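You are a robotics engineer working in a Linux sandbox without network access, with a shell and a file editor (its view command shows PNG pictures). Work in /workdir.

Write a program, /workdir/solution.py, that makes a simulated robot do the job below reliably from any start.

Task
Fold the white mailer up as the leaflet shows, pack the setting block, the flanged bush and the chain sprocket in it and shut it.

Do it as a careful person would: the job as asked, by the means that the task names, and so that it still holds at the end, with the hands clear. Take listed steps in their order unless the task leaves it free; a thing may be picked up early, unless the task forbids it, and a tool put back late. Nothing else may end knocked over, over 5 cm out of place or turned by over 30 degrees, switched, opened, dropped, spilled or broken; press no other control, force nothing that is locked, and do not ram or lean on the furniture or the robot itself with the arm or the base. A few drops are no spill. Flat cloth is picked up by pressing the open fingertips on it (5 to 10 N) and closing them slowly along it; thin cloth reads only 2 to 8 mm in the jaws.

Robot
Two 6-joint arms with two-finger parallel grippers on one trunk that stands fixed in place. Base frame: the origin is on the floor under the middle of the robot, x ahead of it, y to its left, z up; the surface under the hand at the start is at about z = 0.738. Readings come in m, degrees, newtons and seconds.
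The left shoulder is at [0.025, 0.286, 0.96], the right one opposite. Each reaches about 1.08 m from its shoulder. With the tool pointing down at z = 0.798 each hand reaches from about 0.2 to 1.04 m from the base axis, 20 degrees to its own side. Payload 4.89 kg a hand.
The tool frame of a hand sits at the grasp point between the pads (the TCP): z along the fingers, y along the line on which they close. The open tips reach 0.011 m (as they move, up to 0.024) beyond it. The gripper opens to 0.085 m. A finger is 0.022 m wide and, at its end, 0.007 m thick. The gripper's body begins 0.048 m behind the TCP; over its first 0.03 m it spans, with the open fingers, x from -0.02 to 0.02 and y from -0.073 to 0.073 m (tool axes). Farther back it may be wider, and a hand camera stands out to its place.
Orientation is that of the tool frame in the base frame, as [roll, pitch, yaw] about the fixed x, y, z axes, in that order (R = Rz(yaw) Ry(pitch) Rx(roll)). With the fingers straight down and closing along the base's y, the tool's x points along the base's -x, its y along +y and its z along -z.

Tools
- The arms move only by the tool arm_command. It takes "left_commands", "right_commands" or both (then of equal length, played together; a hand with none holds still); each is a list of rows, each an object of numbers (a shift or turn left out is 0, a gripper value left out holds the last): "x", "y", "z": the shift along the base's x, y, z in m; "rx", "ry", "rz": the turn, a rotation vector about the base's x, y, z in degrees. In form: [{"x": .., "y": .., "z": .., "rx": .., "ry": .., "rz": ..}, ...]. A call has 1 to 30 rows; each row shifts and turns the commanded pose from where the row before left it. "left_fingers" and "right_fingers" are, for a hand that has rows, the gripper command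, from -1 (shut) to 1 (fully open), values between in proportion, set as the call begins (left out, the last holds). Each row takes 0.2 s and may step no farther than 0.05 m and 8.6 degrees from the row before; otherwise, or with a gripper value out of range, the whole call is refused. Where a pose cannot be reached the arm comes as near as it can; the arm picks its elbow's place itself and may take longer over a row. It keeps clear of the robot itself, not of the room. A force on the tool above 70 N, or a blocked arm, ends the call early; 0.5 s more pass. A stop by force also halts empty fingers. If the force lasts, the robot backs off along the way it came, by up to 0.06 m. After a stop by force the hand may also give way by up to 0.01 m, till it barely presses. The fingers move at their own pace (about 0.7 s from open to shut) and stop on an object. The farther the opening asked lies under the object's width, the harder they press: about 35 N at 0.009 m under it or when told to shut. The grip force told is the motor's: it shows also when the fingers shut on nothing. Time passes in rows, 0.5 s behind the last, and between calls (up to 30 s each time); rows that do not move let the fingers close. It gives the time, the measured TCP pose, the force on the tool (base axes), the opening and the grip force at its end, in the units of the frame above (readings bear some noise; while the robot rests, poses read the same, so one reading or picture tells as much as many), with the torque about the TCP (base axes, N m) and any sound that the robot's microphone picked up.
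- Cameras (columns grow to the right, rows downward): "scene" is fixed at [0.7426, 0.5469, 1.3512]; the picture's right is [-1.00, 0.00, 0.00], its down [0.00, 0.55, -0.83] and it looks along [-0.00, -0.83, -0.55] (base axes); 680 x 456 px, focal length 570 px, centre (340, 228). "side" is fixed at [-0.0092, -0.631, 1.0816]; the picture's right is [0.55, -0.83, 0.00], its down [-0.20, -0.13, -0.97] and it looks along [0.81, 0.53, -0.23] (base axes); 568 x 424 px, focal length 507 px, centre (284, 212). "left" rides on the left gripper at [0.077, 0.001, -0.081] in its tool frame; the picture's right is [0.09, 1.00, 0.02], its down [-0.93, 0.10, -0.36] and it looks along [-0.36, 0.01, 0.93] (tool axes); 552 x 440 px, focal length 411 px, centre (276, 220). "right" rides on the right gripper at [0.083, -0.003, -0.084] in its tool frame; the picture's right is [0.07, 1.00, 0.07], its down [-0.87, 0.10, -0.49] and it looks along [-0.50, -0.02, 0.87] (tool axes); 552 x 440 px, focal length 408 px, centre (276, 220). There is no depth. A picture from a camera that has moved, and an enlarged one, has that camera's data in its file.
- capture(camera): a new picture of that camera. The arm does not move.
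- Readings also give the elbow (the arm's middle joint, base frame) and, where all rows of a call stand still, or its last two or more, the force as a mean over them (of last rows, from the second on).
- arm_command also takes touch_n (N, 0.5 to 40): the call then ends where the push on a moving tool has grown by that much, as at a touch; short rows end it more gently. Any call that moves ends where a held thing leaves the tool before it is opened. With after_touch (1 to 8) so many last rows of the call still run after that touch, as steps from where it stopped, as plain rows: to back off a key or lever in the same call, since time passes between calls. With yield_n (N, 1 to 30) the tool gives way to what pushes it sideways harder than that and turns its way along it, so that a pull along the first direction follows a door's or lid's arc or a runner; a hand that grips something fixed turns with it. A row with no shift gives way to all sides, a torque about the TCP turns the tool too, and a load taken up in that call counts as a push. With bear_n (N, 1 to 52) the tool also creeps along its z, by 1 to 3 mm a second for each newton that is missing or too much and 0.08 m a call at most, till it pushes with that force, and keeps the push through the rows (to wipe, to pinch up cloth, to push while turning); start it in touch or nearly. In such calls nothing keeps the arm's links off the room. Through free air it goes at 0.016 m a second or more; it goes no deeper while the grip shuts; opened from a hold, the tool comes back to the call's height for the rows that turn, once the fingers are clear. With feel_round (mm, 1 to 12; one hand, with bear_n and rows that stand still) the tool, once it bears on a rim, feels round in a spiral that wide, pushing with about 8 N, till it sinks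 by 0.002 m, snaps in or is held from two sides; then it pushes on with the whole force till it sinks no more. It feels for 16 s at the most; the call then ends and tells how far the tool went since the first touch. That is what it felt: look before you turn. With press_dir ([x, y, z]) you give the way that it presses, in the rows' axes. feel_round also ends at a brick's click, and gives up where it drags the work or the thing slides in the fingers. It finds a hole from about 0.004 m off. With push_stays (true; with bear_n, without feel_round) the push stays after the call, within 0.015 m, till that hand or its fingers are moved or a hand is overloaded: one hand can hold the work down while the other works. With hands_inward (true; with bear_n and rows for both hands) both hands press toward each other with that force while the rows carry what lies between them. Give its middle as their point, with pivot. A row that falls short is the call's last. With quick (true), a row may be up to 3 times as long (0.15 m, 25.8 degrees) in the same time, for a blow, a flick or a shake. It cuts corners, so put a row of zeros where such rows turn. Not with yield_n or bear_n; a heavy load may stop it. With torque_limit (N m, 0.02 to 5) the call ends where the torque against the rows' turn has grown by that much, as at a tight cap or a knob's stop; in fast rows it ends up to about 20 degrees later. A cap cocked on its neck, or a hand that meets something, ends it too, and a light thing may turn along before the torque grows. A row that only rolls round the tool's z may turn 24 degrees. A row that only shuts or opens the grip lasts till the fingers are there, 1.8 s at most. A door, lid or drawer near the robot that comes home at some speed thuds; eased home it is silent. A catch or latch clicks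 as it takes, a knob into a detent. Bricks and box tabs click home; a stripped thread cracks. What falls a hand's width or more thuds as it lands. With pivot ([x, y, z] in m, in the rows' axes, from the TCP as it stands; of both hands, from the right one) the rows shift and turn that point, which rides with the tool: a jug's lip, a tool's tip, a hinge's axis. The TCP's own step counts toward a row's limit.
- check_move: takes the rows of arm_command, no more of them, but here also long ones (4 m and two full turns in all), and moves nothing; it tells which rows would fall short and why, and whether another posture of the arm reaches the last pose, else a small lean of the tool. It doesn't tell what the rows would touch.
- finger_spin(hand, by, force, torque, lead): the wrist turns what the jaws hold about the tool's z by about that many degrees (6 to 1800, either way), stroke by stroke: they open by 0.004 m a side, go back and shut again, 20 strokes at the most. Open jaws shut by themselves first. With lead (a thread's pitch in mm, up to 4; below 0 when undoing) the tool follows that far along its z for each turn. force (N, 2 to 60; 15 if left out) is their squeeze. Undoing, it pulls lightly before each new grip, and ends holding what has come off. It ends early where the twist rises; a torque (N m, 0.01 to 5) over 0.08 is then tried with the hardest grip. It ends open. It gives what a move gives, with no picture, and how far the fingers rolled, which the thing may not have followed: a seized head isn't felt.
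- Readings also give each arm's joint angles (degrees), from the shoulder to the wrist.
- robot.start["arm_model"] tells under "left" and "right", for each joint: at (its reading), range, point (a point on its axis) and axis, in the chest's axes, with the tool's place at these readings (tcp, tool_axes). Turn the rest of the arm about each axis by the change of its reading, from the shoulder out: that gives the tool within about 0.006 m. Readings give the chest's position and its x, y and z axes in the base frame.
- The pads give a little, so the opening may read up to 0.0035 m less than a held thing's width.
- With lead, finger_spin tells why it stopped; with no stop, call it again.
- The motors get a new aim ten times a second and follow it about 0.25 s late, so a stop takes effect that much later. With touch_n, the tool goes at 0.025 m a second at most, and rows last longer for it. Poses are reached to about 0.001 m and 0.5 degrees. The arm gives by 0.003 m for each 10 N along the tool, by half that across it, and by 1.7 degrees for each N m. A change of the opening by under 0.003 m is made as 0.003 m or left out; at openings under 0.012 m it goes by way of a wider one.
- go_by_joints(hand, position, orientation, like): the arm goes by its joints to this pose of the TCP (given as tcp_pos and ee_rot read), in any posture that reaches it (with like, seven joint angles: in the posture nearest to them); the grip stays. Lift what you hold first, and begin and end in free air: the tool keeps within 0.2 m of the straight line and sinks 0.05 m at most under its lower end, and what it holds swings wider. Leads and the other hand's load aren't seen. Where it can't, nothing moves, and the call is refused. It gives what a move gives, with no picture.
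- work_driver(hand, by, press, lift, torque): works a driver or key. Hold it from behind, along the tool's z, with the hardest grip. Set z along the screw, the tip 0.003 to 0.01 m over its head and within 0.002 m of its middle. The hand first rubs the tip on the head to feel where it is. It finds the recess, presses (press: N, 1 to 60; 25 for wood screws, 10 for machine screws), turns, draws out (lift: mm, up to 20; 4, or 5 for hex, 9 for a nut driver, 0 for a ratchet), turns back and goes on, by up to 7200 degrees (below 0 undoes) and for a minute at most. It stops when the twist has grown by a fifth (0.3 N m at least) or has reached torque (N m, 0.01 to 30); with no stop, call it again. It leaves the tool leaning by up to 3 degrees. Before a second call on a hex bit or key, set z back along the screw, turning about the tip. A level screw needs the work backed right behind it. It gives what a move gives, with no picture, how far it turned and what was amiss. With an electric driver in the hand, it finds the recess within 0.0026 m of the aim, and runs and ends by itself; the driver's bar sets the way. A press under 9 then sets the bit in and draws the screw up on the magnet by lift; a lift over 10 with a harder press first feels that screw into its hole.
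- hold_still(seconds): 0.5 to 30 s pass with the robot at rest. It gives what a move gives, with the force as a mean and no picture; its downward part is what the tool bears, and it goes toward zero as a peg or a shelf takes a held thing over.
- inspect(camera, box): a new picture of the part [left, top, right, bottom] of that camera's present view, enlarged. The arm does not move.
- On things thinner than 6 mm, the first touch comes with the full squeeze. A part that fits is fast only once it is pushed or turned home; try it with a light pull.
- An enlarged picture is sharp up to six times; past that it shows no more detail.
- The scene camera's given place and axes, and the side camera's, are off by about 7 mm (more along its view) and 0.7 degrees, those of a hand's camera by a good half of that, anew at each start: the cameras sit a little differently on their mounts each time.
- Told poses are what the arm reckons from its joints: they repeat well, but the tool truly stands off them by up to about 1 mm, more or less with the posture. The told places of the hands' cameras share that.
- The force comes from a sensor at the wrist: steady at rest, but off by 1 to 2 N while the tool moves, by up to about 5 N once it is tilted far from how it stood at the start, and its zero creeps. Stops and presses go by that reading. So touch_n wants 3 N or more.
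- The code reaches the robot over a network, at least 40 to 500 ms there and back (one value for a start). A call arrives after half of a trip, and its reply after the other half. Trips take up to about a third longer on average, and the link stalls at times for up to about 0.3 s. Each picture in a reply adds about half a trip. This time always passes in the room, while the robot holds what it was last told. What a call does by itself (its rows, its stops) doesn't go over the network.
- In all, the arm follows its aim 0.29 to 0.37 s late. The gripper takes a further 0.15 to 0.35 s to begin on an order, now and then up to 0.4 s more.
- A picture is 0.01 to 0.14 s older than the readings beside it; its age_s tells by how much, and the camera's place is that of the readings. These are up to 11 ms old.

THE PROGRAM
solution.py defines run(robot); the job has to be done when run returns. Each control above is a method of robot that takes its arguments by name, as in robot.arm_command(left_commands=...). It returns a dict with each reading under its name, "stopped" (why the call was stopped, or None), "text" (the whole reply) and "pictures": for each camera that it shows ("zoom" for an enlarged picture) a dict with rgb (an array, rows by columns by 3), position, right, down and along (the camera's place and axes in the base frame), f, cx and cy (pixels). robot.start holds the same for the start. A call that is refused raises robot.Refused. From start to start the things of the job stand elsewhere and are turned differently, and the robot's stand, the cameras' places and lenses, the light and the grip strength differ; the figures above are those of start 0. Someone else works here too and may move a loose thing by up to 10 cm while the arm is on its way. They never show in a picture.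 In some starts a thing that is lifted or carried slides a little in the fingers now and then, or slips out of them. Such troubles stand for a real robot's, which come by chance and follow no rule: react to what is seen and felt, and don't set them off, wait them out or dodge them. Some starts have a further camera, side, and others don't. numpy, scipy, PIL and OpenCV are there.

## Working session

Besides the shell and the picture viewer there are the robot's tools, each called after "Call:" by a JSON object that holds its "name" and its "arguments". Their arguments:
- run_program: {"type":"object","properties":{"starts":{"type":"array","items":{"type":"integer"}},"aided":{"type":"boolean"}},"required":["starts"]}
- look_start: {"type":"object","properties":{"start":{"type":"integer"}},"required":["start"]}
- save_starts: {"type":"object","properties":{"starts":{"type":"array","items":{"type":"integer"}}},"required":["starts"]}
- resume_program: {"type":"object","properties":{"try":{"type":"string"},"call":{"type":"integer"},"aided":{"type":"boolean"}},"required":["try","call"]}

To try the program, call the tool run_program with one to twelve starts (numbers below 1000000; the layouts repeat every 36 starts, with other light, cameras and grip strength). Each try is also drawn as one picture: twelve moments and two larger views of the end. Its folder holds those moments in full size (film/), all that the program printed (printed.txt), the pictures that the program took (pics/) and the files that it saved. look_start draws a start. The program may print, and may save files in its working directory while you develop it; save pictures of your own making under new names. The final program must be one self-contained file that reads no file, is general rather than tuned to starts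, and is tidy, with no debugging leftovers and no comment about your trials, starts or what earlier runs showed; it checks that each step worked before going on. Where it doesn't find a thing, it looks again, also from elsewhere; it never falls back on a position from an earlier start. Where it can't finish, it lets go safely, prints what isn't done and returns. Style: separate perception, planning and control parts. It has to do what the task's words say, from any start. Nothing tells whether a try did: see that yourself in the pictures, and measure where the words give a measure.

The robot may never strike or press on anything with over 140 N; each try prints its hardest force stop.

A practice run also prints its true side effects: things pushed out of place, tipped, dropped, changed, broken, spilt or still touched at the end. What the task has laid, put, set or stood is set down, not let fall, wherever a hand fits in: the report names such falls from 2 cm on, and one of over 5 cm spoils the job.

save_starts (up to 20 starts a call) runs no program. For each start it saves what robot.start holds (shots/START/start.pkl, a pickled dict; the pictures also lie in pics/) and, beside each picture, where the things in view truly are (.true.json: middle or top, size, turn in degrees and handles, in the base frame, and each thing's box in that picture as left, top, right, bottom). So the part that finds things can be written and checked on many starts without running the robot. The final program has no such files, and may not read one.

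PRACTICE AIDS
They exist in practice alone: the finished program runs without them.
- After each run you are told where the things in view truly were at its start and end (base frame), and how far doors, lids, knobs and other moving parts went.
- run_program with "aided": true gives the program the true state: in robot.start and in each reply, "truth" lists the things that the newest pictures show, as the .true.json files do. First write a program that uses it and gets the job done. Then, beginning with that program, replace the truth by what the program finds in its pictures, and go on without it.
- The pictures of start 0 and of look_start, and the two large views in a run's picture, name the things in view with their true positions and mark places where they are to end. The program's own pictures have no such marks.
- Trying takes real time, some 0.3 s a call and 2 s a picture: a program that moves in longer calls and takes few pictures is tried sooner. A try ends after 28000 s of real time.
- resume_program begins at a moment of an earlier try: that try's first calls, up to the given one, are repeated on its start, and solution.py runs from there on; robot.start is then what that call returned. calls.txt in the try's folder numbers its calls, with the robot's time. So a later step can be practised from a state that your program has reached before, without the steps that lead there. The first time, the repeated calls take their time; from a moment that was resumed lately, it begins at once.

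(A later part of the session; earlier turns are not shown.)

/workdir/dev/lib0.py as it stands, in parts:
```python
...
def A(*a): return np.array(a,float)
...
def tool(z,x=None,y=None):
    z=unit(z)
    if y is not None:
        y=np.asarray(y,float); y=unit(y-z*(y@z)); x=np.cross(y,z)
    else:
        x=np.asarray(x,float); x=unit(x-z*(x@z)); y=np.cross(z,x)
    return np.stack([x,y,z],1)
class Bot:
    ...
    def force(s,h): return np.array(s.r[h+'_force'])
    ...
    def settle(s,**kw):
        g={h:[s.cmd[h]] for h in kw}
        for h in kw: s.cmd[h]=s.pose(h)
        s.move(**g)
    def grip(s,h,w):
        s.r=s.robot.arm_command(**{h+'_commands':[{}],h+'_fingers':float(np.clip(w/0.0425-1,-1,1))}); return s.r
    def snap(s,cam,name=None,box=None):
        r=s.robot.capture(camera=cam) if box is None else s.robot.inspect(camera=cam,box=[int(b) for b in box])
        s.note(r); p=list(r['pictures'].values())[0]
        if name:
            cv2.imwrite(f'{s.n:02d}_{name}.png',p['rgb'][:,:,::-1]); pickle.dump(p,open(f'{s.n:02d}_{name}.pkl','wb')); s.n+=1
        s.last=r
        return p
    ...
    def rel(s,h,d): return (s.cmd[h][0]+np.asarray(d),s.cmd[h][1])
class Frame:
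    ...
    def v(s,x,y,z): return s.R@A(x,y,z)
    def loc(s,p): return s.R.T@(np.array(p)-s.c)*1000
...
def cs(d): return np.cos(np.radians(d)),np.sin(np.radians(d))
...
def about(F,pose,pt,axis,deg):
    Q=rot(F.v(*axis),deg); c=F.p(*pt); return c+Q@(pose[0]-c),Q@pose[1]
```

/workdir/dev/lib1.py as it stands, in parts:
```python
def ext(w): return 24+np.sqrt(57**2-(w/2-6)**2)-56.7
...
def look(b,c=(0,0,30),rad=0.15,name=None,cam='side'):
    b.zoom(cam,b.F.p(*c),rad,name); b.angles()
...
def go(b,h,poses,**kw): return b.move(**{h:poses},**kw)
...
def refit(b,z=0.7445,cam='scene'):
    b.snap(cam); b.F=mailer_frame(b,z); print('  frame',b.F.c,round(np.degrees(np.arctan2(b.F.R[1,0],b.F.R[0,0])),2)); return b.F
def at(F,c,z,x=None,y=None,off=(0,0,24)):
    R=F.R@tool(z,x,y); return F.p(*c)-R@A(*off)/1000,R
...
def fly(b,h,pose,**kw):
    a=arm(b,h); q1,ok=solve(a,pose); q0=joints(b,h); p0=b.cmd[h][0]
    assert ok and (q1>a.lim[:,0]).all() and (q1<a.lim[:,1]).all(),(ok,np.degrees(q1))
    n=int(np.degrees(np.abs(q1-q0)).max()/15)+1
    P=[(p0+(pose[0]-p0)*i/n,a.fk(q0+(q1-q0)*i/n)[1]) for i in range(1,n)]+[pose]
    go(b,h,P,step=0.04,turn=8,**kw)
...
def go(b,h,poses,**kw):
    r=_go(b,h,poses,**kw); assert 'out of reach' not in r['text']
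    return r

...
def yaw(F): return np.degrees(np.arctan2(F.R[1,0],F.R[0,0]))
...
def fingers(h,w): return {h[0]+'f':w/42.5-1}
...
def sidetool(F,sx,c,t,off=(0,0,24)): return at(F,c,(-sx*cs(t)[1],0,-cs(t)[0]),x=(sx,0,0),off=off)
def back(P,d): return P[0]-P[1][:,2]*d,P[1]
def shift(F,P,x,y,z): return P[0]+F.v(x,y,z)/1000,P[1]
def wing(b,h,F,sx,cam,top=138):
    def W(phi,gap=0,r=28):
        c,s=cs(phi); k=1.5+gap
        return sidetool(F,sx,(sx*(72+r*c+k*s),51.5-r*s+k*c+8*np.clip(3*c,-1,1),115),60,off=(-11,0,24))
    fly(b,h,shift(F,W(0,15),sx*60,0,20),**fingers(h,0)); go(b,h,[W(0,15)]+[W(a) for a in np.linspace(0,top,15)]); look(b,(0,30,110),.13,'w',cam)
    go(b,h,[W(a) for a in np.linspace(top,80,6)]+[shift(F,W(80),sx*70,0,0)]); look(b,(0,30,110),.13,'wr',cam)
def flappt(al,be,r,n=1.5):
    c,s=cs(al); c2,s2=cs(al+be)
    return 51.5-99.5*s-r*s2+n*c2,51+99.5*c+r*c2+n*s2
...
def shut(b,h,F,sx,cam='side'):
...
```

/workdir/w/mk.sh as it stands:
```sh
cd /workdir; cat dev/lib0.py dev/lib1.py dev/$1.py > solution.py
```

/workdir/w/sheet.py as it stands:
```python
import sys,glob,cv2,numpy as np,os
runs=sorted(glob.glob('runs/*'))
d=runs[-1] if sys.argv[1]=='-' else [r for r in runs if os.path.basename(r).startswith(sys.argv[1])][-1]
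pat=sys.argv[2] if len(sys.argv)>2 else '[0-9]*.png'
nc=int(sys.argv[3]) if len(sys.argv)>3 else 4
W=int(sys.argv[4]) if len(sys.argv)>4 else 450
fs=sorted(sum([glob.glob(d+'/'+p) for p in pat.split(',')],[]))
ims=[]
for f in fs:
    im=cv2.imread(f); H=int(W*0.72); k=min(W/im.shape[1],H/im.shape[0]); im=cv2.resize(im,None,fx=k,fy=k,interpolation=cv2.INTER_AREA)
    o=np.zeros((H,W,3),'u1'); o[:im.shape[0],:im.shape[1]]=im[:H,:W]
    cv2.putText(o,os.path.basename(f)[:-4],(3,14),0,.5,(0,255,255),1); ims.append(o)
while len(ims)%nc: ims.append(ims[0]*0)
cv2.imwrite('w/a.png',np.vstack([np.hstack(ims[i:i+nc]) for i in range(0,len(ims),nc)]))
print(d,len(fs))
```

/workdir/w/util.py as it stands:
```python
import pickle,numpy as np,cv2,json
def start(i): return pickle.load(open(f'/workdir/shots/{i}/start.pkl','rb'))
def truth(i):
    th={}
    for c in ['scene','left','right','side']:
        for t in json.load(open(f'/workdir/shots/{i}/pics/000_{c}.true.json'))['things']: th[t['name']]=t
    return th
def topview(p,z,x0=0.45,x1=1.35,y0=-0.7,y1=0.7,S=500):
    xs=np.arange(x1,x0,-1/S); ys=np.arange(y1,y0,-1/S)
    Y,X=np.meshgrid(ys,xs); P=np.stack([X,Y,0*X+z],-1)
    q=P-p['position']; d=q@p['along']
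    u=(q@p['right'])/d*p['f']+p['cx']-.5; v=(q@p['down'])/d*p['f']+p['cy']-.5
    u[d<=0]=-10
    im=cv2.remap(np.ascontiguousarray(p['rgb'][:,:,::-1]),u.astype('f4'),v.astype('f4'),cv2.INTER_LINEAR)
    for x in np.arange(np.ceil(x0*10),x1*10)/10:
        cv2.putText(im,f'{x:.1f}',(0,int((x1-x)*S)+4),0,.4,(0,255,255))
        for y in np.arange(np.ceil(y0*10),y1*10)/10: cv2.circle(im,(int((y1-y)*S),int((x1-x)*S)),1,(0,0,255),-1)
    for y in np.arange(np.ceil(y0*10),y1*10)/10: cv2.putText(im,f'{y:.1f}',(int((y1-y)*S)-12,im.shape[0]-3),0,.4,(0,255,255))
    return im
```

View /workdir/w/a.png

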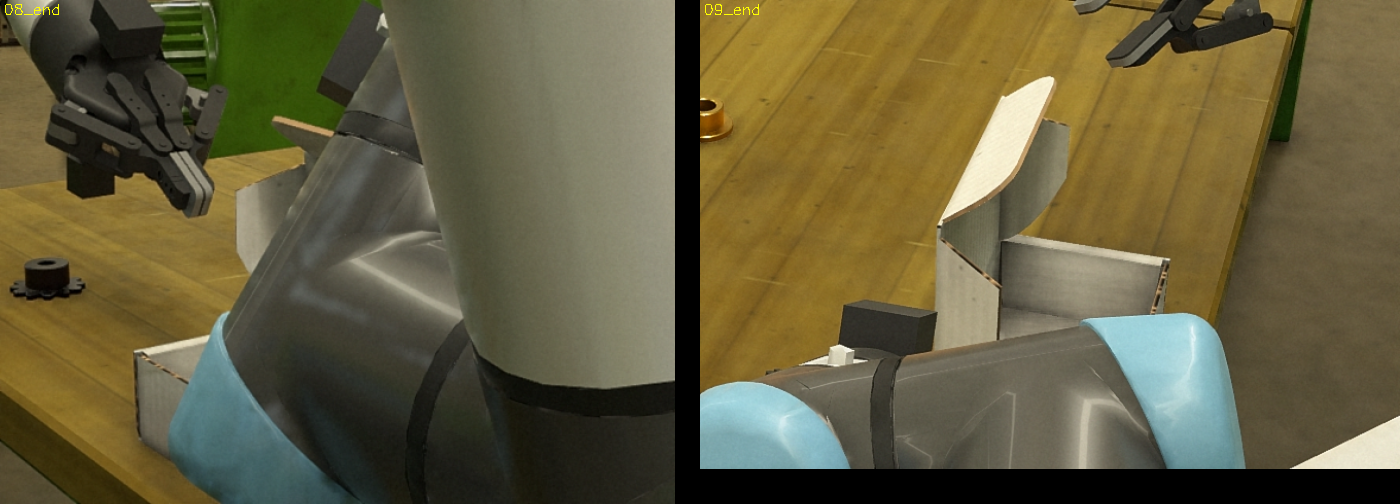

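```bash
cd /workdir && python -c "
import sys; sys.path.insert(0,'w')
from util import *
for i in range(36):
    T=truth(i)
    print(i,[(n[:9],np.round(T[n]['centre'],3).tolist(),T[n].get('size'),T[n].get('yaw'),T[n].get('tilt')) for n in ('setting block','flanged bush','chain sprocket') if n in T])
print(truth(28)['setting block']); print(truth(28)['white mailer']); print([k for k in truth(28)])
"
```

```text
0 [('setting b', [0.712, 0.052, 0.748], [0.06, 0.041, 0.02], 137.0, 0), ('flanged b', [0.836, 0.033, 0.748], [0.042, 0.042, 0.02], -114.0, 0), ('chain spr', [0.762, -0.503, 0.748], [0.046, 0.046, 0.021], 171.0, 0)]
1 [('setting b', [0.981, 0.16, 0.744], [0.054, 0.036, 0.019], -137.0, 0), ('flanged b', [0.64, -0.335, 0.745], [0.039, 0.039, 0.021], -166.0, 0), ('chain spr', [0.999, 0.094, 0.743], [0.048, 0.048, 0.018], -117.0, 0)]
2 [('setting b', [0.927, -0.237, 0.757], [0.053, 0.036, 0.019], -151.0, 0), ('flanged b', [0.813, 0.333, 0.757], [0.04, 0.04, 0.02], 171.0, 0), ('chain spr', [0.637, 0.185, 0.757], [0.049, 0.049, 0.019], 67.0, 0)]
3 [('setting b', [0.946, 0.418, 0.753], [0.053, 0.036, 0.02], 108.0, 0), ('flanged b', [0.804, 0.324, 0.753], [0.039, 0.039, 0.02], -122.0, 0), ('chain spr', [0.847, -0.275, 0.752], [0.047, 0.047, 0.018], -119.0, 0)]
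4 [('setting b', [0.689, -0.247, 0.739], [0.06, 0.041, 0.018], 27.0, 0), ('flanged b', [0.681, 0.271, 0.74], [0.04, 0.04, 0.02], 168.0, 0), ('chain spr', [0.773, 0.338, 0.74], [0.046, 0.046, 0.02], -91.0, 0)]
5 [('setting b', [1.015, 0.195, 0.742], [0.059, 0.04, 0.02], 89.0, 0), ('flanged b', [0.84, 0.233, 0.741], [0.041, 0.041, 0.019], -176.0, 0), ('chain spr', [0.782, -0.335, 0.741], [0.051, 0.051, 0.018], 130.0, 0)]
6 [('setting b', [0.861, 0.27, 0.746], [0.059, 0.04, 0.02], 178.0, 0), ('flanged b', [0.678, -0.256, 0.745], [0.043, 0.043, 0.02], 151.0, 0), ('chain spr', [0.748, 0.228, 0.744], [0.052, 0.052, 0.018], 10.0, 0)]
7 [('setting b', [0.929, 0.189, 0.756], [0.057, 0.038, 0.02], -30.0, 0), ('flanged b', [0.969, -0.182, 0.756], [0.041, 0.041, 0.021], 167.0, 0), ('chain spr', [0.688, 0.291, 0.755], [0.051, 0.051, 0.018], -122.0, 0)]
8 [('setting b', [0.707, 0.44, 0.741], [0.053, 0.036, 0.018], -119.0, 0), ('flanged b', [0.905, -0.056, 0.741], [0.04, 0.04, 0.019], -56.0, 0), ('chain spr', [0.793, 0.458, 0.742], [0.052, 0.052, 0.02], 135.0, 0)]
9 [('setting b', [0.744, -0.534, 0.745], [0.054, 0.037, 0.019], -36.0, 0), ('flanged b', [0.838, 0.142, 0.745], [0.041, 0.041, 0.019], -112.0, 0), ('chain spr', [0.815, -0.005, 0.745], [0.053, 0.053, 0.02], -78.0, 0)]
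10 [('setting b', [0.884, 0.178, 0.756], [0.053, 0.036, 0.02], 96.0, 0), ('flanged b', [0.877, -0.248, 0.757], [0.04, 0.04, 0.02], -151.0, 0), ('chain spr', [0.748, 0.36, 0.756], [0.048, 0.048, 0.02], 61.0, 0)]
11 [('setting b', [0.651, 0.231, 0.749], [0.06, 0.04, 0.019], 38.0, 0), ('flanged b', [0.833, 0.32, 0.75], [0.04, 0.04, 0.021], 167.0, 0), ('chain spr', [1.027, -0.237, 0.749], [0.047, 0.047, 0.018], -92.0, 0)]
12 [('setting b', [0.831, 0.431, 0.753], [0.06, 0.04, 0.018], 169.0, 0), ('flanged b', [0.87, 0.515, 0.753], [0.04, 0.04, 0.019], 98.0, 0), ('chain spr', [0.764, -0.048, 0.753], [0.049, 0.049, 0.019], 33.0, 0)]
13 [('setting b', [0.895, 0.413, 0.751], [0.058, 0.04, 0.021], 4.0, 0), ('flanged b', [0.71, 0.4, 0.75], [0.037, 0.037, 0.019], 99.0, 0), ('chain spr', [0.975, -0.293, 0.75], [0.046, 0.046, 0.018], 103.0, 0)]
14 [('setting b', [0.92, 0.071, 0.751], [0.055, 0.038, 0.02], -37.0, 0), ('flanged b', [0.847, -0.301, 0.751], [0.039, 0.039, 0.02], -150.0, 0), ('chain spr', [0.862, 0.209, 0.751], [0.051, 0.051, 0.021], -18.0, 0)]
15 [('setting b', [0.832, 0.259, 0.751], [0.057, 0.038, 0.018], -144.0, 0), ('flanged b', [0.776, -0.208, 0.752], [0.04, 0.04, 0.02], 0.0, 0), ('chain spr', [0.965, 0.105, 0.751], [0.053, 0.053, 0.019], -164.0, 0)]
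16 [('setting b', [1.016, 0.165, 0.755], [0.052, 0.035, 0.018], 60.0, 0), ('flanged b', [0.695, -0.262, 0.756], [0.039, 0.039, 0.02], -23.0, 0), ('chain spr', [0.78, 0.263, 0.756], [0.045, 0.045, 0.02], -174.0, 0)]
17 [('setting b', [0.924, 0.349, 0.748], [0.054, 0.037, 0.02], -42.0, 0), ('flanged b', [0.833, -0.35, 0.748], [0.038, 0.038, 0.02], -1.0, 0), ('chain spr', [0.825, 0.211, 0.747], [0.048, 0.048, 0.018], 158.0, 0)]
18 [('setting b', [0.827, -0.098, 0.748], [0.054, 0.037, 0.02], 167.0, 0), ('flanged b', [0.781, 0.546, 0.747], [0.04, 0.04, 0.019], -180.0, 0), ('chain spr', [0.827, 0.479, 0.747], [0.048, 0.048, 0.019], -47.0, 0)]
19 [('setting b', [0.764, 0.295, 0.751], [0.052, 0.035, 0.018], -156.0, 0), ('flanged b', [0.833, 0.307, 0.753], [0.039, 0.039, 0.021], 165.0, 0), ('chain spr', [0.807, -0.352, 0.751], [0.049, 0.049, 0.018], 132.0, 0)]
20 [('setting b', [0.837, 0.511, 0.742], [0.06, 0.041, 0.02], 116.0, 0), ('flanged b', [0.836, -0.073, 0.742], [0.042, 0.042, 0.02], -37.0, 0), ('chain spr', [0.766, 0.415, 0.741], [0.05, 0.05, 0.018], 106.0, 0)]
21 [('setting b', [0.756, -0.153, 0.745], [0.058, 0.039, 0.018], -40.0, 0), ('flanged b', [0.815, 0.409, 0.746], [0.043, 0.043, 0.019], -9.0, 0), ('chain spr', [0.753, 0.356, 0.745], [0.048, 0.048, 0.018], 132.0, 0)]
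22 [('setting b', [0.743, 0.463, 0.757], [0.053, 0.036, 0.018], -24.0, 0), ('flanged b', [0.633, 0.413, 0.759], [0.038, 0.038, 0.021], -75.0, 0), ('chain spr', [0.914, -0.101, 0.758], [0.051, 0.051, 0.019], -53.0, 0)]
23 [('setting b', [0.929, -0.208, 0.75], [0.057, 0.039, 0.02], 1.0, 0), ('flanged b', [0.61, 0.241, 0.749], [0.04, 0.04, 0.019], 19.0, 0), ('chain spr', [0.665, 0.29, 0.749], [0.047, 0.047, 0.018], -125.0, 0)]
24 [('setting b', [0.828, 0.196, 0.743], [0.057, 0.039, 0.019], -38.0, 0), ('flanged b', [0.849, 0.366, 0.743], [0.039, 0.039, 0.019], -1.0, 0), ('chain spr', [0.942, -0.344, 0.743], [0.046, 0.046, 0.02], -55.0, 0)]
25 [('setting b', [0.789, 0.254, 0.75], [0.057, 0.039, 0.02], -113.0, 0), ('flanged b', [0.926, -0.166, 0.749], [0.04, 0.04, 0.019], 179.0, 0), ('chain spr', [0.857, 0.243, 0.749], [0.047, 0.047, 0.019], 57.0, 0)]
26 [('setting b', [0.675, -0.434, 0.745], [0.055, 0.038, 0.018], 96.0, 0), ('flanged b', [0.977, 0.169, 0.747], [0.039, 0.039, 0.02], -156.0, 0), ('chain spr', [0.933, 0.104, 0.746], [0.046, 0.046, 0.018], 64.0, 0)]
27 [('setting b', [0.814, -0.442, 0.757], [0.06, 0.04, 0.018], -65.0, 0), ('flanged b', [0.852, 0.212, 0.759], [0.037, 0.037, 0.021], 30.0, 0), ('chain spr', [0.846, 0.273, 0.757], [0.051, 0.051, 0.018], 155.0, 0)]
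28 [('setting b', [0.897, 0.148, 0.754], [0.055, 0.037, 0.019], -17.0, 0), ('flanged b', [0.927, -0.371, 0.754], [0.041, 0.041, 0.02], -156.0, 0), ('chain spr', [0.758, 0.278, 0.755], [0.052, 0.052, 0.02], 176.0, 0)]
29 [('setting b', [0.727, -0.377, 0.75], [0.055, 0.037, 0.02], -103.0, 0), ('flanged b', [0.851, 0.269, 0.751], [0.041, 0.041, 0.021], -122.0, 0), ('chain spr', [0.868, 0.175, 0.749], [0.049, 0.049, 0.018], -158.0, 0)]
30 [('setting b', [0.922, -0.091, 0.755], [0.058, 0.039, 0.02], -150.0, 0), ('flanged b', [0.688, 0.599, 0.754], [0.043, 0.043, 0.018], 91.0, 0), ('chain spr', [0.78, 0.602, 0.755], [0.048, 0.048, 0.019], -94.0, 0)]
31 [('setting b', [0.812, -0.287, 0.757], [0.058, 0.039, 0.02], 179.0, 0), ('flanged b', [0.759, 0.303, 0.757], [0.039, 0.039, 0.019], -160.0, 0), ('chain spr', [0.817, 0.186, 0.757], [0.045, 0.045, 0.02], 33.0, 0)]
32 [('setting b', [0.786, 0.423, 0.756], [0.06, 0.041, 0.021], 156.0, 0), ('flanged b', [0.912, -0.095, 0.756], [0.039, 0.039, 0.019], 121.0, 0), ('chain spr', [0.676, 0.319, 0.756], [0.047, 0.047, 0.019], 37.0, 0)]
33 [('setting b', [0.686, -0.068, 0.757], [0.058, 0.04, 0.018], 147.0, 0), ('flanged b', [0.799, 0.417, 0.758], [0.041, 0.041, 0.02], 11.0, 0), ('chain spr', [0.75, 0.527, 0.758], [0.048, 0.048, 0.019], 112.0, 0)]
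34 [('setting b', [0.888, 0.163, 0.748], [0.053, 0.036, 0.019], -70.0, 0), ('flanged b', [0.776, -0.431, 0.749], [0.041, 0.041, 0.02], -149.0, 0), ('chain spr', [0.898, 0.242, 0.748], [0.051, 0.051, 0.02], 108.0, 0)]
35 [('setting b', [0.643, 0.2, 0.759], [0.052, 0.035, 0.019], 99.0, 0), ('flanged b', [0.639, 0.026, 0.759], [0.038, 0.038, 0.019], -180.0, 0), ('chain spr', [0.862, -0.313, 0.76], [0.047, 0.047, 0.02], -26.0, 0)]
{'name': 'setting block', 'centre': [0.897, 0.148, 0.754], 'size': [0.055, 0.037, 0.019], 'yaw': -17.0, 'tilt': 0, 'foot_top_z': [0.744, 0.763], 'box': [260, 241, 289, 256]}
{'name': 'white mailer', 'centre': [0.739, -0.076, 0.746], 'size': [0.166, 0.103, 0.003], 'yaw': -87.0, 'tilt': 0, 'foot_top_z': [0.744, 0.747], 'box': [244, 278, 353, 319]}
['white mailer', 'setting block', 'white mailer inside', 'flanged bush', 'chain sprocket', 'white mailer right inner wall', 'white mailer right front ear', 'white mailer right wall top', 'white mailer right outer wall', 'white mailer left front ear', 'white mailer left inner wall', 'white mailer left wall top', 'white mailer right back ear', 'white mailer left outer wall', 'white mailer front wall', 'white mailer left back ear']
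```

```bash
cd /workdir && cat >> dev/lib1.py <<'EOF'
def pack(b,h,F,name,xy,t,w0):
    T=b.T[name]; c=A(*T['centre'][:2],F.c[2]); top=T['size'][2]*1000
    ya=yaw(F)
    if 'block' in name: ya=ya+(T['yaw']-ya+90)%180-90
    else: ya=np.degrees(np.arctan2(c[1]-(.3 if h=='left' else -.3),c[0]))-90
    G=Frame(c,ya); co,s=cs(t)
    P=lambda H,x,y,z:at(H,(x,y,z),(0,s,-co),x=(0,-1,0),off=(0,0,ext(w0)-6))
    z=top-5
    fly(b,h,P(G,0,0,120),**fingers(h,min(85,w0+25))); b.snap(h,'pre'); go(b,h,[P(G,0,0,z)]); b.settle(**{h:1}); b.grip(h,0); w=b.r[h+'_gripper_width']*1000; print(name,w,b.force(h)); b.snap(h,'grip')
    go(b,h,[P(G,0,0,120)]); b.r=b.robot.hold_still(seconds=.5); print(b.force(h)); fly(b,h,P(F,150*(1 if h=='right' else -1),xy[1]-25,120)); go(b,h,[P(F,xy[0],xy[1]-25,110),P(F,*xy,80),P(F,*xy,z+12)]); look(b,(0,0,50),.1,'in','scene')
    go(b,h,[P(F,*xy,z+1)],touch_n=3); print(b.info); b.grip(h,(w+7)/1000); b.snap(h,'rel'); go(b,h,[P(F,*xy,80),P(F,xy[0],xy[1]-25,110)]); b.snap(h,'up'); print(F.loc(b.T[name]['centre']))
    go(b,h,[P(F,200*(1 if h=='right' else -1),xy[1]-25,140)])
EOF
cat > dev/e15.py <<'EOF'
def run(robot):
    b=Bot(robot)
    b.snap('scene')
    F=refit(b,cam='side'); print(b.T.keys())
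    b.T.setdefault('flanged bush',dict(centre=[.927,-.371],size=[.041,.041,.02]))
    go(b,'right',[b.rel('right',F.v(.1,0,0))])
    pack(b,'left',F,'chain sprocket',(-33,19),20,26)
    go(b,'left',[b.rel('left',F.v(-.1,0,0))])
    pack(b,'right',F,'flanged bush',(30,24),20,28)
    go(b,'right',[b.rel('right',F.v(.1,0,0))])
    pack(b,'left',F,'setting block',(14,-23),3,55)
    refit(b); look(b,(0,0,50),.13,'end','scene')
EOF
sh w/mk.sh e15
```

```text
(no output)
```

Call:
{"name": "resume_program", "arguments": {"try": "038_start28", "call": 246, "aided": true}}

```text
start 28: the program ran to its end; ended at 509 s after 59 calls; force stops 0; side effects: none; picture: runs/041_start28/film.png
truly, at the start (base frame, m): white mailer middle [0.739, -0.076, 0.746], turned -87.0 degrees; setting block middle [0.897, 0.148, 0.754], turned -17.0 degrees; white mailer inside top [0.743, -0.076, 0.747], turned -87.0 degrees; flanged bush middle [0.927, -0.371, 0.754], turned -156.0 degrees; chain sprocket middle [0.758, 0.278, 0.755], turned 176.0 degrees; white mailer right inner wall middle [0.747, -0.238, 0.746], turned to 0.0 degrees (shut 90.0, open 0.0); white mailer right front ear middle [0.67, -0.182, 0.746], turned to -0.0 degrees (shut 90.0, open 0.0); white mailer right wall top middle [0.746, -0.211, 0.746], turned to -0.0 degrees (shut 90.0, open 0.0); white mailer right outer wall middle [0.744, -0.184, 0.746], turned to -0.0 degrees (shut 90.0, open 0.0); white mailer left front ear middle [0.659, 0.022, 0.746], turned to -0.0 degrees (shut 90.0, open 0.0); white mailer left inner wall middle [0.73, 0.087, 0.746], turned to 0.0 degrees (shut 90.0, open 0.0); white mailer left wall top middle [0.731, 0.06, 0.746], turned to -0.0 degrees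 (shut 90.0, open 0.0); white mailer right back ear middle [0.819, -0.174, 0.746], turned to 0.0 degrees (shut 90.0, open 0.0); white mailer left outer wall middle [0.733, 0.032, 0.746], turned to -0.0 degrees (shut 90.0, open 0.0); white mailer front wall middle [0.663, -0.08, 0.746], turned to 0.0 degrees (shut 90.0, open 0.0); white mailer left back ear middle [0.808, 0.03, 0.746], turned to 0.0 degrees (shut 90.0, open 0.0)
truly, at the end (base frame, m): white mailer middle [0.668, -0.085, 0.746], turned -100.0 degrees; setting block middle [0.643, -0.094, 0.757], turned -100.0 degrees; white mailer inside top [0.672, -0.086, 0.747], turned -100.0 degrees; flanged bush middle [0.687, -0.119, 0.757], turned -161.0 degrees; chain sprocket middle [0.693, -0.055, 0.757], turned 167.0 degrees; white mailer left lid wing middle [0.734, -0.006, 0.846], turned to 0.1 degrees (shut 90.0, open 0.0); white mailer left wall top middle [0.682, -0.006, 0.795], turned to 94.7 degrees (shut 90.0, open 0.0); white mailer left outer wall middle [0.683, -0.003, 0.771], turned to 89.4 degrees (shut 90.0, open 0.0); white mailer left inner wall middle [0.681, -0.01, 0.771], turned to 84.5 degrees (shut 90.0, open 0.0); white mailer right lid wing middle [0.703, -0.182, 0.846], turned to -1.1 degrees (shut 90.0, open 0.0); white mailer tuck flap middle [0.718, -0.094, 0.916], turned to 0.1 degrees (shut 90.0, open 0.0); white mailer lid middle [0.718, -0.094, 0.845], turned to -0.7 degrees (shut 90.0, open 0.0); white mailer front wall middle [0.617, -0.076, 0.77], turned to 89.4 degrees (shut 90.0, open 0.0); white mailer right wall top middle [0.654, -0.164, 0.795], turned to 93.2 degrees (shut 90.0, open 0.0); white mailer right outer wall middle [0.653, -0.167, 0.771], turned to 89.4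 degrees (shut 90.0, open 0.0); white mailer right front ear middle [0.625, -0.159, 0.769], turned to 89.4 degrees (shut 90.0, open 0.0)
truly, parts that move: white mailer right inner wall turns from 90 (shut) to 0 (open) degrees: 0 at the start, 0 to 86 on the way, 86 at the end; white mailer right front ear turns from 90 (shut) to 0 (open) degrees: -0 at the start, -0 to 89.4 on the way, 89.4 at the end; white mailer right wall top turns from 90 (shut) to 0 (open) degrees: -0 at the start, -0 to 93.2 on the way, 93.2 at the end; white mailer right outer wall turns from 90 (shut) to 0 (open) degrees: -0 at the start, -0 to 89.4 on the way, 89.4 at the end; white mailer left front ear turns from 90 (shut) to 0 (open) degrees: -0 at the start, -0 to 89.4 on the way, 89.4 at the end; white mailer left inner wall turns from 90 (shut) to 0 (open) degrees: 0 at the start, 0 to 84.7 on the way, 84.5 at the end; white mailer left wall top turns from 90 (shut) to 0 (open) degrees: -0 at the start, -0 to 95 on the way, 94.7 at the end; white mailer right back ear turns from 90 (shut) to 0 (open) degrees: 0 at the start, 0 to 89.4 on the way, 89.4 at the end
  frame [ 0.6684 -0.084   0.7445] -100.04
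dict_keys(['white mailer', 'setting block', 'inside', 'flanged bush', 'chain sprocket', 'right lid wing', 'left lid wing', 'left wall top', 'right wall top', 'left outer wall', 'left inner wall', 'right outer wall', 'tuck flap', 'right inner wall', 'lid', 'front wall'])
chain sprocket 31.5 [-0.4  0.1  0.3]
[-0.9  0.9 -0.3]
   l: e [ 0.1 -0.4 -0.4] F [-1.2 -0.8 -1.2] | bw=91 fw=89 liw=85 low=89 lwt=94 l=-1 rbe=89 riw=86 row=89 rwt=93 (0.668, -0.084, -100.0, 0)
stopped in row 1 (left hand): the force on the tool changed  l: e [0. 0. 0.] F [-0.6 -0.5  1.2]
[-32.8353  19.1401  13.5   ]
flanged bush 28.9 [ 1.3 -0.4  1. ]
[ 0.9  0.1 -0.5]
   r: e [-0.1  0.5 -0.9] F [-0.3  1.1  0.2] | bw=91 fw=89 lfe=89 liw=84 low=89 lwt=95 l=-1 riw=86 rlw=-1 row=89 rwt=93 (0.668, -0.084, -100.0, 0)
stopped in row 1 (right hand): the force on the tool changed r: e [0. 0. 0.] F [-0.4  0.7  0.9]
[31.2305 24.3913 12.5   ]
setting block 54.699999999999996 [-0.6  0.5 -0.3]
[-0.3  2.1 -3.4]
   l: e [ 0.3 -1.3 -0.3] F [-1.1  0.  -2.3] | bw=91 fw=89 liw=84 low=89 lwt=95 l=-1 rbe=89 rfe=89 riw=86 row=89 rwt=93 (0.668, -0.085, -100.0, 0)
stopped in row 1 (left hand): the force on the tool changed  l: e [0. 0. 0.] F [-1.   0.5 -1.7]
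[ 14.2855 -23.2937  12.5   ]
  frame [ 0.6679 -0.0851  0.7445] -100.32
   l: e [-0.1 -0.2  0.8] F [ 0.2 -0.1 -0.4] | fw=89 liw=84 low=89 lwt=95 l=-1 rfe=89 rlw=-1 row=89 rwt=93 (0.668, -0.085, -100.0, 0)
```

```bash
cd /workdir && python w/sheet.py - '[0-9]*.png' 5 380; tail -3 runs/041_start28/calls.txt
```

```text
runs/041_start28 16
303 509.2 s arm_command
304 509.3 s capture
305 509.4 s inspect
```

View /workdir/w/a.png

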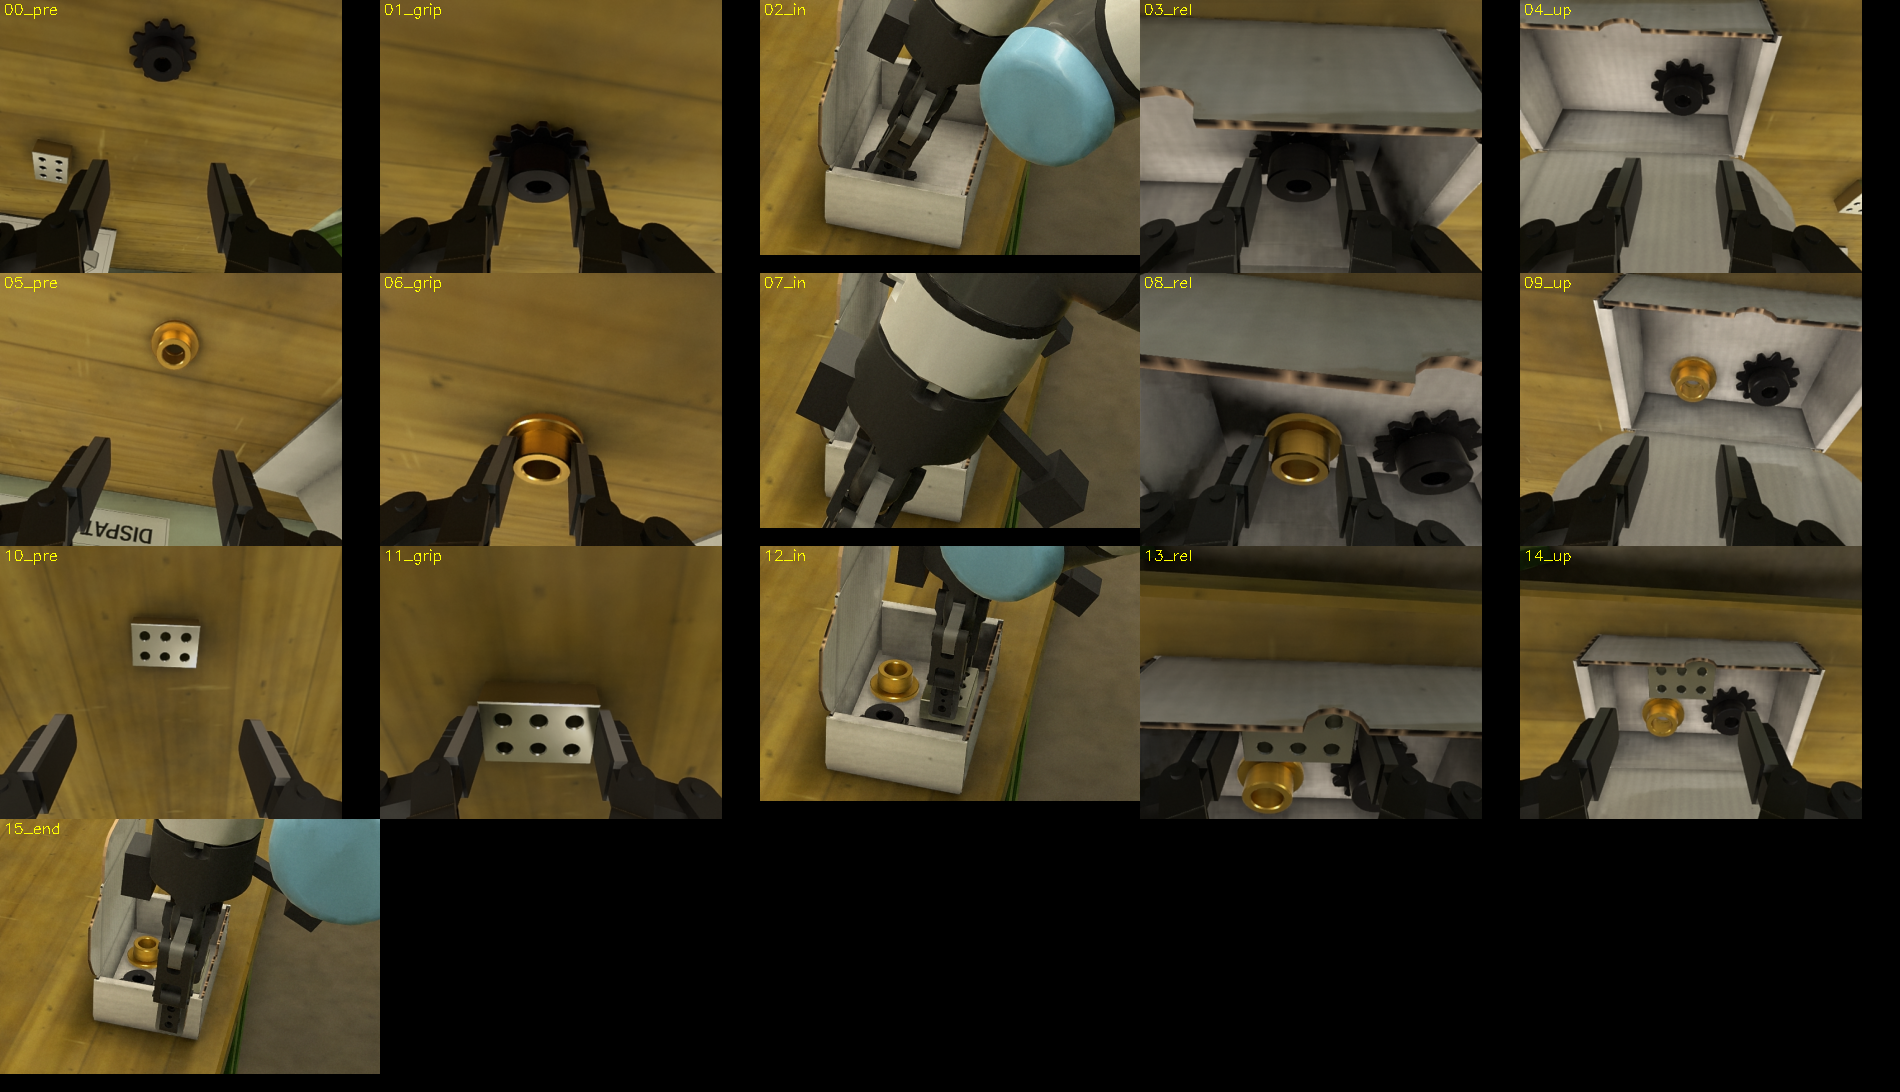

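```bash
cd /workdir && cat > dev/e16.py <<'EOF'
def run(robot):
    b=Bot(robot)
    F=refit(b,cam='side')
    G=sidetool(F,-1,(-58,51.5,116),55)
    fly(b,'left',back(G,.1),**fingers(b and 'left',36)); go(b,'left',[G]); b.settle(left=1); b.grip('left',0)
    h='right'; wing(b,h,F,1,'side',160)
    def K(be,gap=0):
        y,z=flappt(0,be,30,1.5+gap); return sidetool(F,1,(25,y+8*np.clip(3*cs(be)[0],-1,1),z),35,off=(11,0,24))
    go(b,h,[shift(F,K(0,15),110,0,0),K(0,15)]+[K(a) for a in np.linspace(0,110,12)])
    go(b,h,[K(a) for a in (100,80,60,50)]+[back(K(50),.05)])
    P=about(F,sidetool(F,1,(42,51.5,171),55),(0,51.5,150.5),(1,0,0),55)
    go(b,h,[back(P,.07)]); go(b,h,[back(P,.07)]*3+[P],**fingers(h,30)); b.grip(h,0)
    b.grip('left',.03); go(b,'left',[back(G,.1)]); wing(b,'left',F,-1,'side',160)
    b.grip(h,.03); go(b,h,[back(P,.07)]); 
    go(b,'right',[b.rel('right',F.v(.2,0,.1))]); fly(b,'right',(A(.6,-.45,1.1),tool((0,0,-1),x=(-1,0,0))))
    go(b,'left',[b.rel('left',F.v(0,0,.12))])
    F=refit(b,cam='side'); look(b,(0,30,110),.13,'end')
    shut(b,'left',F,-1)
EOF
sh w/mk.sh e16
```

```text
(no output)
```

Call:
{"name": "resume_program", "arguments": {"try": "041_start28", "call": 305, "aided": true}}

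```text
start 28: the program ran to its end; ended at 586 s after 54 calls; force stops 0; side effects: none; picture: runs/042_start28/film.png
truly, at the start (base frame, m): white mailer middle [0.739, -0.076, 0.746], turned -87.0 degrees; setting block middle [0.897, 0.148, 0.754], turned -17.0 degrees; white mailer inside top [0.743, -0.076, 0.747], turned -87.0 degrees; flanged bush middle [0.927, -0.371, 0.754], turned -156.0 degrees; chain sprocket middle [0.758, 0.278, 0.755], turned 176.0 degrees; white mailer right inner wall middle [0.747, -0.238, 0.746], turned to 0.0 degrees (shut 90.0, open 0.0); white mailer right front ear middle [0.67, -0.182, 0.746], turned to -0.0 degrees (shut 90.0, open 0.0); white mailer right wall top middle [0.746, -0.211, 0.746], turned to -0.0 degrees (shut 90.0, open 0.0); white mailer right outer wall middle [0.744, -0.184, 0.746], turned to -0.0 degrees (shut 90.0, open 0.0); white mailer left front ear middle [0.659, 0.022, 0.746], turned to -0.0 degrees (shut 90.0, open 0.0); white mailer left inner wall middle [0.73, 0.087, 0.746], turned to 0.0 degrees (shut 90.0, open 0.0); white mailer left wall top middle [0.731, 0.06, 0.746], turned to -0.0 degrees (shut 90.0, open 0.0); white mailer right back ear middle [0.819, -0.174, 0.746], turned to 0.0 degrees (shut 90.0, open 0.0); white mailer left outer wall middle [0.733, 0.032, 0.746], turned to -0.0 degrees (shut 90.0, open 0.0); white mailer front wall middle [0.663, -0.08, 0.746], turned to 0.0 degrees (shut 90.0, open 0.0); white mailer left back ear middle [0.808, 0.03, 0.746], turned to 0.0 degrees (shut 90.0, open 0.0)
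truly, at the end (base frame, m): white mailer middle [0.681, -0.087, 0.746], turned -100.0 degrees; setting block middle [0.654, -0.095, 0.757], turned -100.0 degrees; chain sprocket middle [0.703, -0.057, 0.757], turned 168.0 degrees; white mailer tuck flap middle [0.632, -0.078, 0.853], turned to 44.9 degrees (shut 90.0, open 0.0); white mailer lid middle [0.691, -0.089, 0.825], turned to 51.2 degrees (shut 90.0, open 0.0); white mailer front wall middle [0.63, -0.078, 0.77], turned to 89.8 degrees (shut 90.0, open 0.0); white mailer left lid wing middle [0.693, -0.015, 0.812], turned to 87.3 degrees (shut 90.0, open 0.0); white mailer right lid wing middle [0.667, -0.158, 0.812], turned to 87.3 degrees (shut 90.0, open 0.0); white mailer left wall top middle [0.695, -0.008, 0.795], turned to 95.0 degrees (shut 90.0, open 0.0); white mailer right wall top middle [0.667, -0.166, 0.795], turned to 94.7 degrees (shut 90.0, open 0.0); white mailer right front ear middle [0.638, -0.161, 0.769], turned to 89.4 degrees (shut 90.0, open 0.0); white mailer left inner wall middle [0.694, -0.012, 0.771], turned to 84.1 degrees (shut 90.0, open 0.0); white mailer right inner wall middle [0.668, -0.162, 0.771], turned to 84.4 degrees (shut 90.0, open 0.0); white mailer left outer wall middle [0.695, -0.005, 0.771], turned to 89.4 degrees (shut 90.0, open 0.0); white mailer right outer wall middle [0.666, -0.169, 0.771], turned to 89.4 degrees (shut 90.0, open 0.0); white mailer back wall middle [0.731, -0.096, 0.771], turned to 91.5 degrees (shut 90.0, open 0.0)
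truly, parts that move: white mailer right inner wall turns from 90 (shut) to 0 (open) degrees: 0 at the start, 0 to 86 on the way, 84.4 at the end; white mailer right front ear turns from 90 (shut) to 0 (open) degrees: -0 at the start, -0 to 89.4 on the way, 89.4 at the end; white mailer right wall top turns from 90 (shut) to 0 (open) degrees: -0 at the start, -0 to 96.1 on the way, 94.7 at the end; white mailer right outer wall turns from 90 (shut) to 0 (open) degrees: -0 at the start, -0 to 89.5 on the way, 89.4 at the end; white mailer left front ear turns from 90 (shut) to 0 (open) degrees: -0 at the start, -0 to -0 on the way, -0 at the end; white mailer left inner wall turns from 90 (shut) to 0 (open) degrees: 0 at the start, 0 to 84.9 on the way, 84.1 at the end; white mailer left wall top turns from 90 (shut) to 0 (open) degrees: -0 at the start, -0 to 96.1 on the way, 95 at the end; white mailer right back ear turns from 90 (shut) to 0 (open) degrees: 0 at the start, 0 to 89.4 on the way, 89.4 at the end
  frame [ 0.6679 -0.0851  0.7445] -100.32
   r: e [0.4 0.1 0.5] F [2.1 0.7 0.8] | bw=90 liw=85 low=89 lwt=94 riw=86 rlw=153 row=89 rwt=93 (0.669, -0.084, -100.0, 0)
   r: e [0.1 0.3 0.4] F [-1.2  2.3  0.5] | bw=90 lbe=89 liw=85 low=89 lwt=94 rlw=80 row=89 rwt=93 (0.669, -0.085, -100.0, 0)
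   l: e [-0.1 -0.6  0.5] F [-1.2 -6.3 -1.5] | bw=90 fw=89 liw=85 llw=155 low=89 lwt=94 riw=86 rlw=80 rwt=93 tf=55 (0.668, -0.085, -101.0, 0)
   l: e [ 0.3 -0.2  0.2] F [ 0.6 -4.6 -1. ] | bw=90 liw=85 llw=80 low=89 lwt=94 riw=86 rlw=80 row=89 rwt=93 tf=54 (0.669, -0.085, -100.0, 0)
  frame [ 0.6688 -0.0849  0.7445] -100.35
   l: e [-0.  -0.2  0.7] F [ 0.4 -4.3 -1.2] | bw=90 fw=89 liw=85 llw=80 low=89 lwt=94 riw=86 rlw=80 rwt=93 tf=52 (0.669, -0.085, -100.0, 0)
[32.5, 36.3, 0.0, 76.5, 141.1, 101.2, -70.8]
   l: e [ 0.3 -0.6  1.4] F [-0.1 -0.5  3.6] | bw=91 fw=89 liw=85 llw=80 lwt=94 l=11 riw=86 rlw=80 row=89 rwt=93 tf=76 (0.669, -0.085, -100.0, 0)
   l: e [-0.  -0.9  1.1] F [ 0.9 -1.5  4.2] | bw=92 fw=89 liw=85 llw=80 lwt=94 l=20 riw=86 rlw=80 row=89 rwt=93 tf=87 (0.669, -0.085, -100.0, 0)
   l: e [-0.  -1.8  2.6] F [-0.5 -2.7  4.1] | bw=92 fw=89 liw=85 llw=81 lwt=94 l=35 rfe=89 riw=86 rlw=81 rwt=93 tf=97 (0.669, -0.085, -100.0, 0)
   l: e [ 0.4  3.5 19.1] F [-1.   6.6 33.1] | bw=92 fw=89 liw=83 llw=82 lwt=96 l=36 rfe=89 riw=84 rlw=82 rwt=96 tf=96 (0.669, -0.085, -100.0, 0)
   l: e [ 0.2 -1.5  0.8] F [-0.8 -2.7  2. ] | fw=89 liw=84 llw=88 lwt=95 l=74 rfe=89 riw=84 rlw=88 row=89 rwt=95 tf=73 (0.681, -0.087, -100.0, 0)
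   l: e [ 0.9 -0.9  0.9] F [ 0.6 -1.7  1. ] | fw=90 liw=84 llw=88 lwt=95 l=74 rfe=89 riw=84 rlw=88 row=89 rwt=95 tf=62 (0.681, -0.087, -100.0, 0)
   l: e [ 0.1 -0.5  0.5] F [0.2 1.5 1. ] | fw=90 liw=84 llw=88 lwt=95 l=73 rfe=89 riw=84 rlw=88 row=90 rwt=95 tf=54 (0.681, -0.087, -100.0, 0)
   l: e [ 0.1 -0.7  0.7] F [0.3 0.1 2. ] | fw=90 liw=84 llw=88 low=90 lwt=95 l=80 rfe=89 riw=84 rlw=88 rwt=95 tf=54 (0.681, -0.087, -100.0, 0)
   l: e [0.  0.4 2.1] F [-1.8  0.2  4.7] | fw=90 liw=84 llw=88 low=90 lwt=95 l=85 rfe=89 riw=84 rlw=88 rwt=95 tf=50 (0.681, -0.087, -100.0, 0)
   l: e [ 0.  -0.7 -2. ] F [-2.8 -0.1  8.4] | fw=90 liw=84 llw=88 low=90 lwt=95 l=86 rfe=89 riw=84 rlw=88 rwt=95 tf=41 (0.681, -0.087, -100.0, 0)
   l: e [ 0.  -0.1 -2.5] F [-0.2 -0.6 -0.9] | fw=90 liw=84 llw=87 low=89 lwt=95 l=51 rfe=89 riw=84 rlw=87 rwt=95 tf=45 (0.681, -0.087, -100.0, 0)
```

```bash
cd /workdir && python w/sheet.py - '0[4-9]*.png,1[0-9]*.png' 4 450; cat runs/042_start28/calls.txt | sed -n '330,345p'
```

```text
runs/042_start28 12
330 555.4 s arm_command
331 557.7 s arm_command
332 562.2 s arm_command
333 563.6 s arm_command
334 563.7 s capture
335 563.8 s inspect
336 566.5 s arm_command
337 567.5 s arm_command
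338 569.2 s arm_command
339 569.2 s inspect
340 570.9 s arm_command
341 571.0 s inspect
342 573.3 s arm_command
343 573.3 s inspect
344 575.0 s arm_command
345 575.3 s inspect
```

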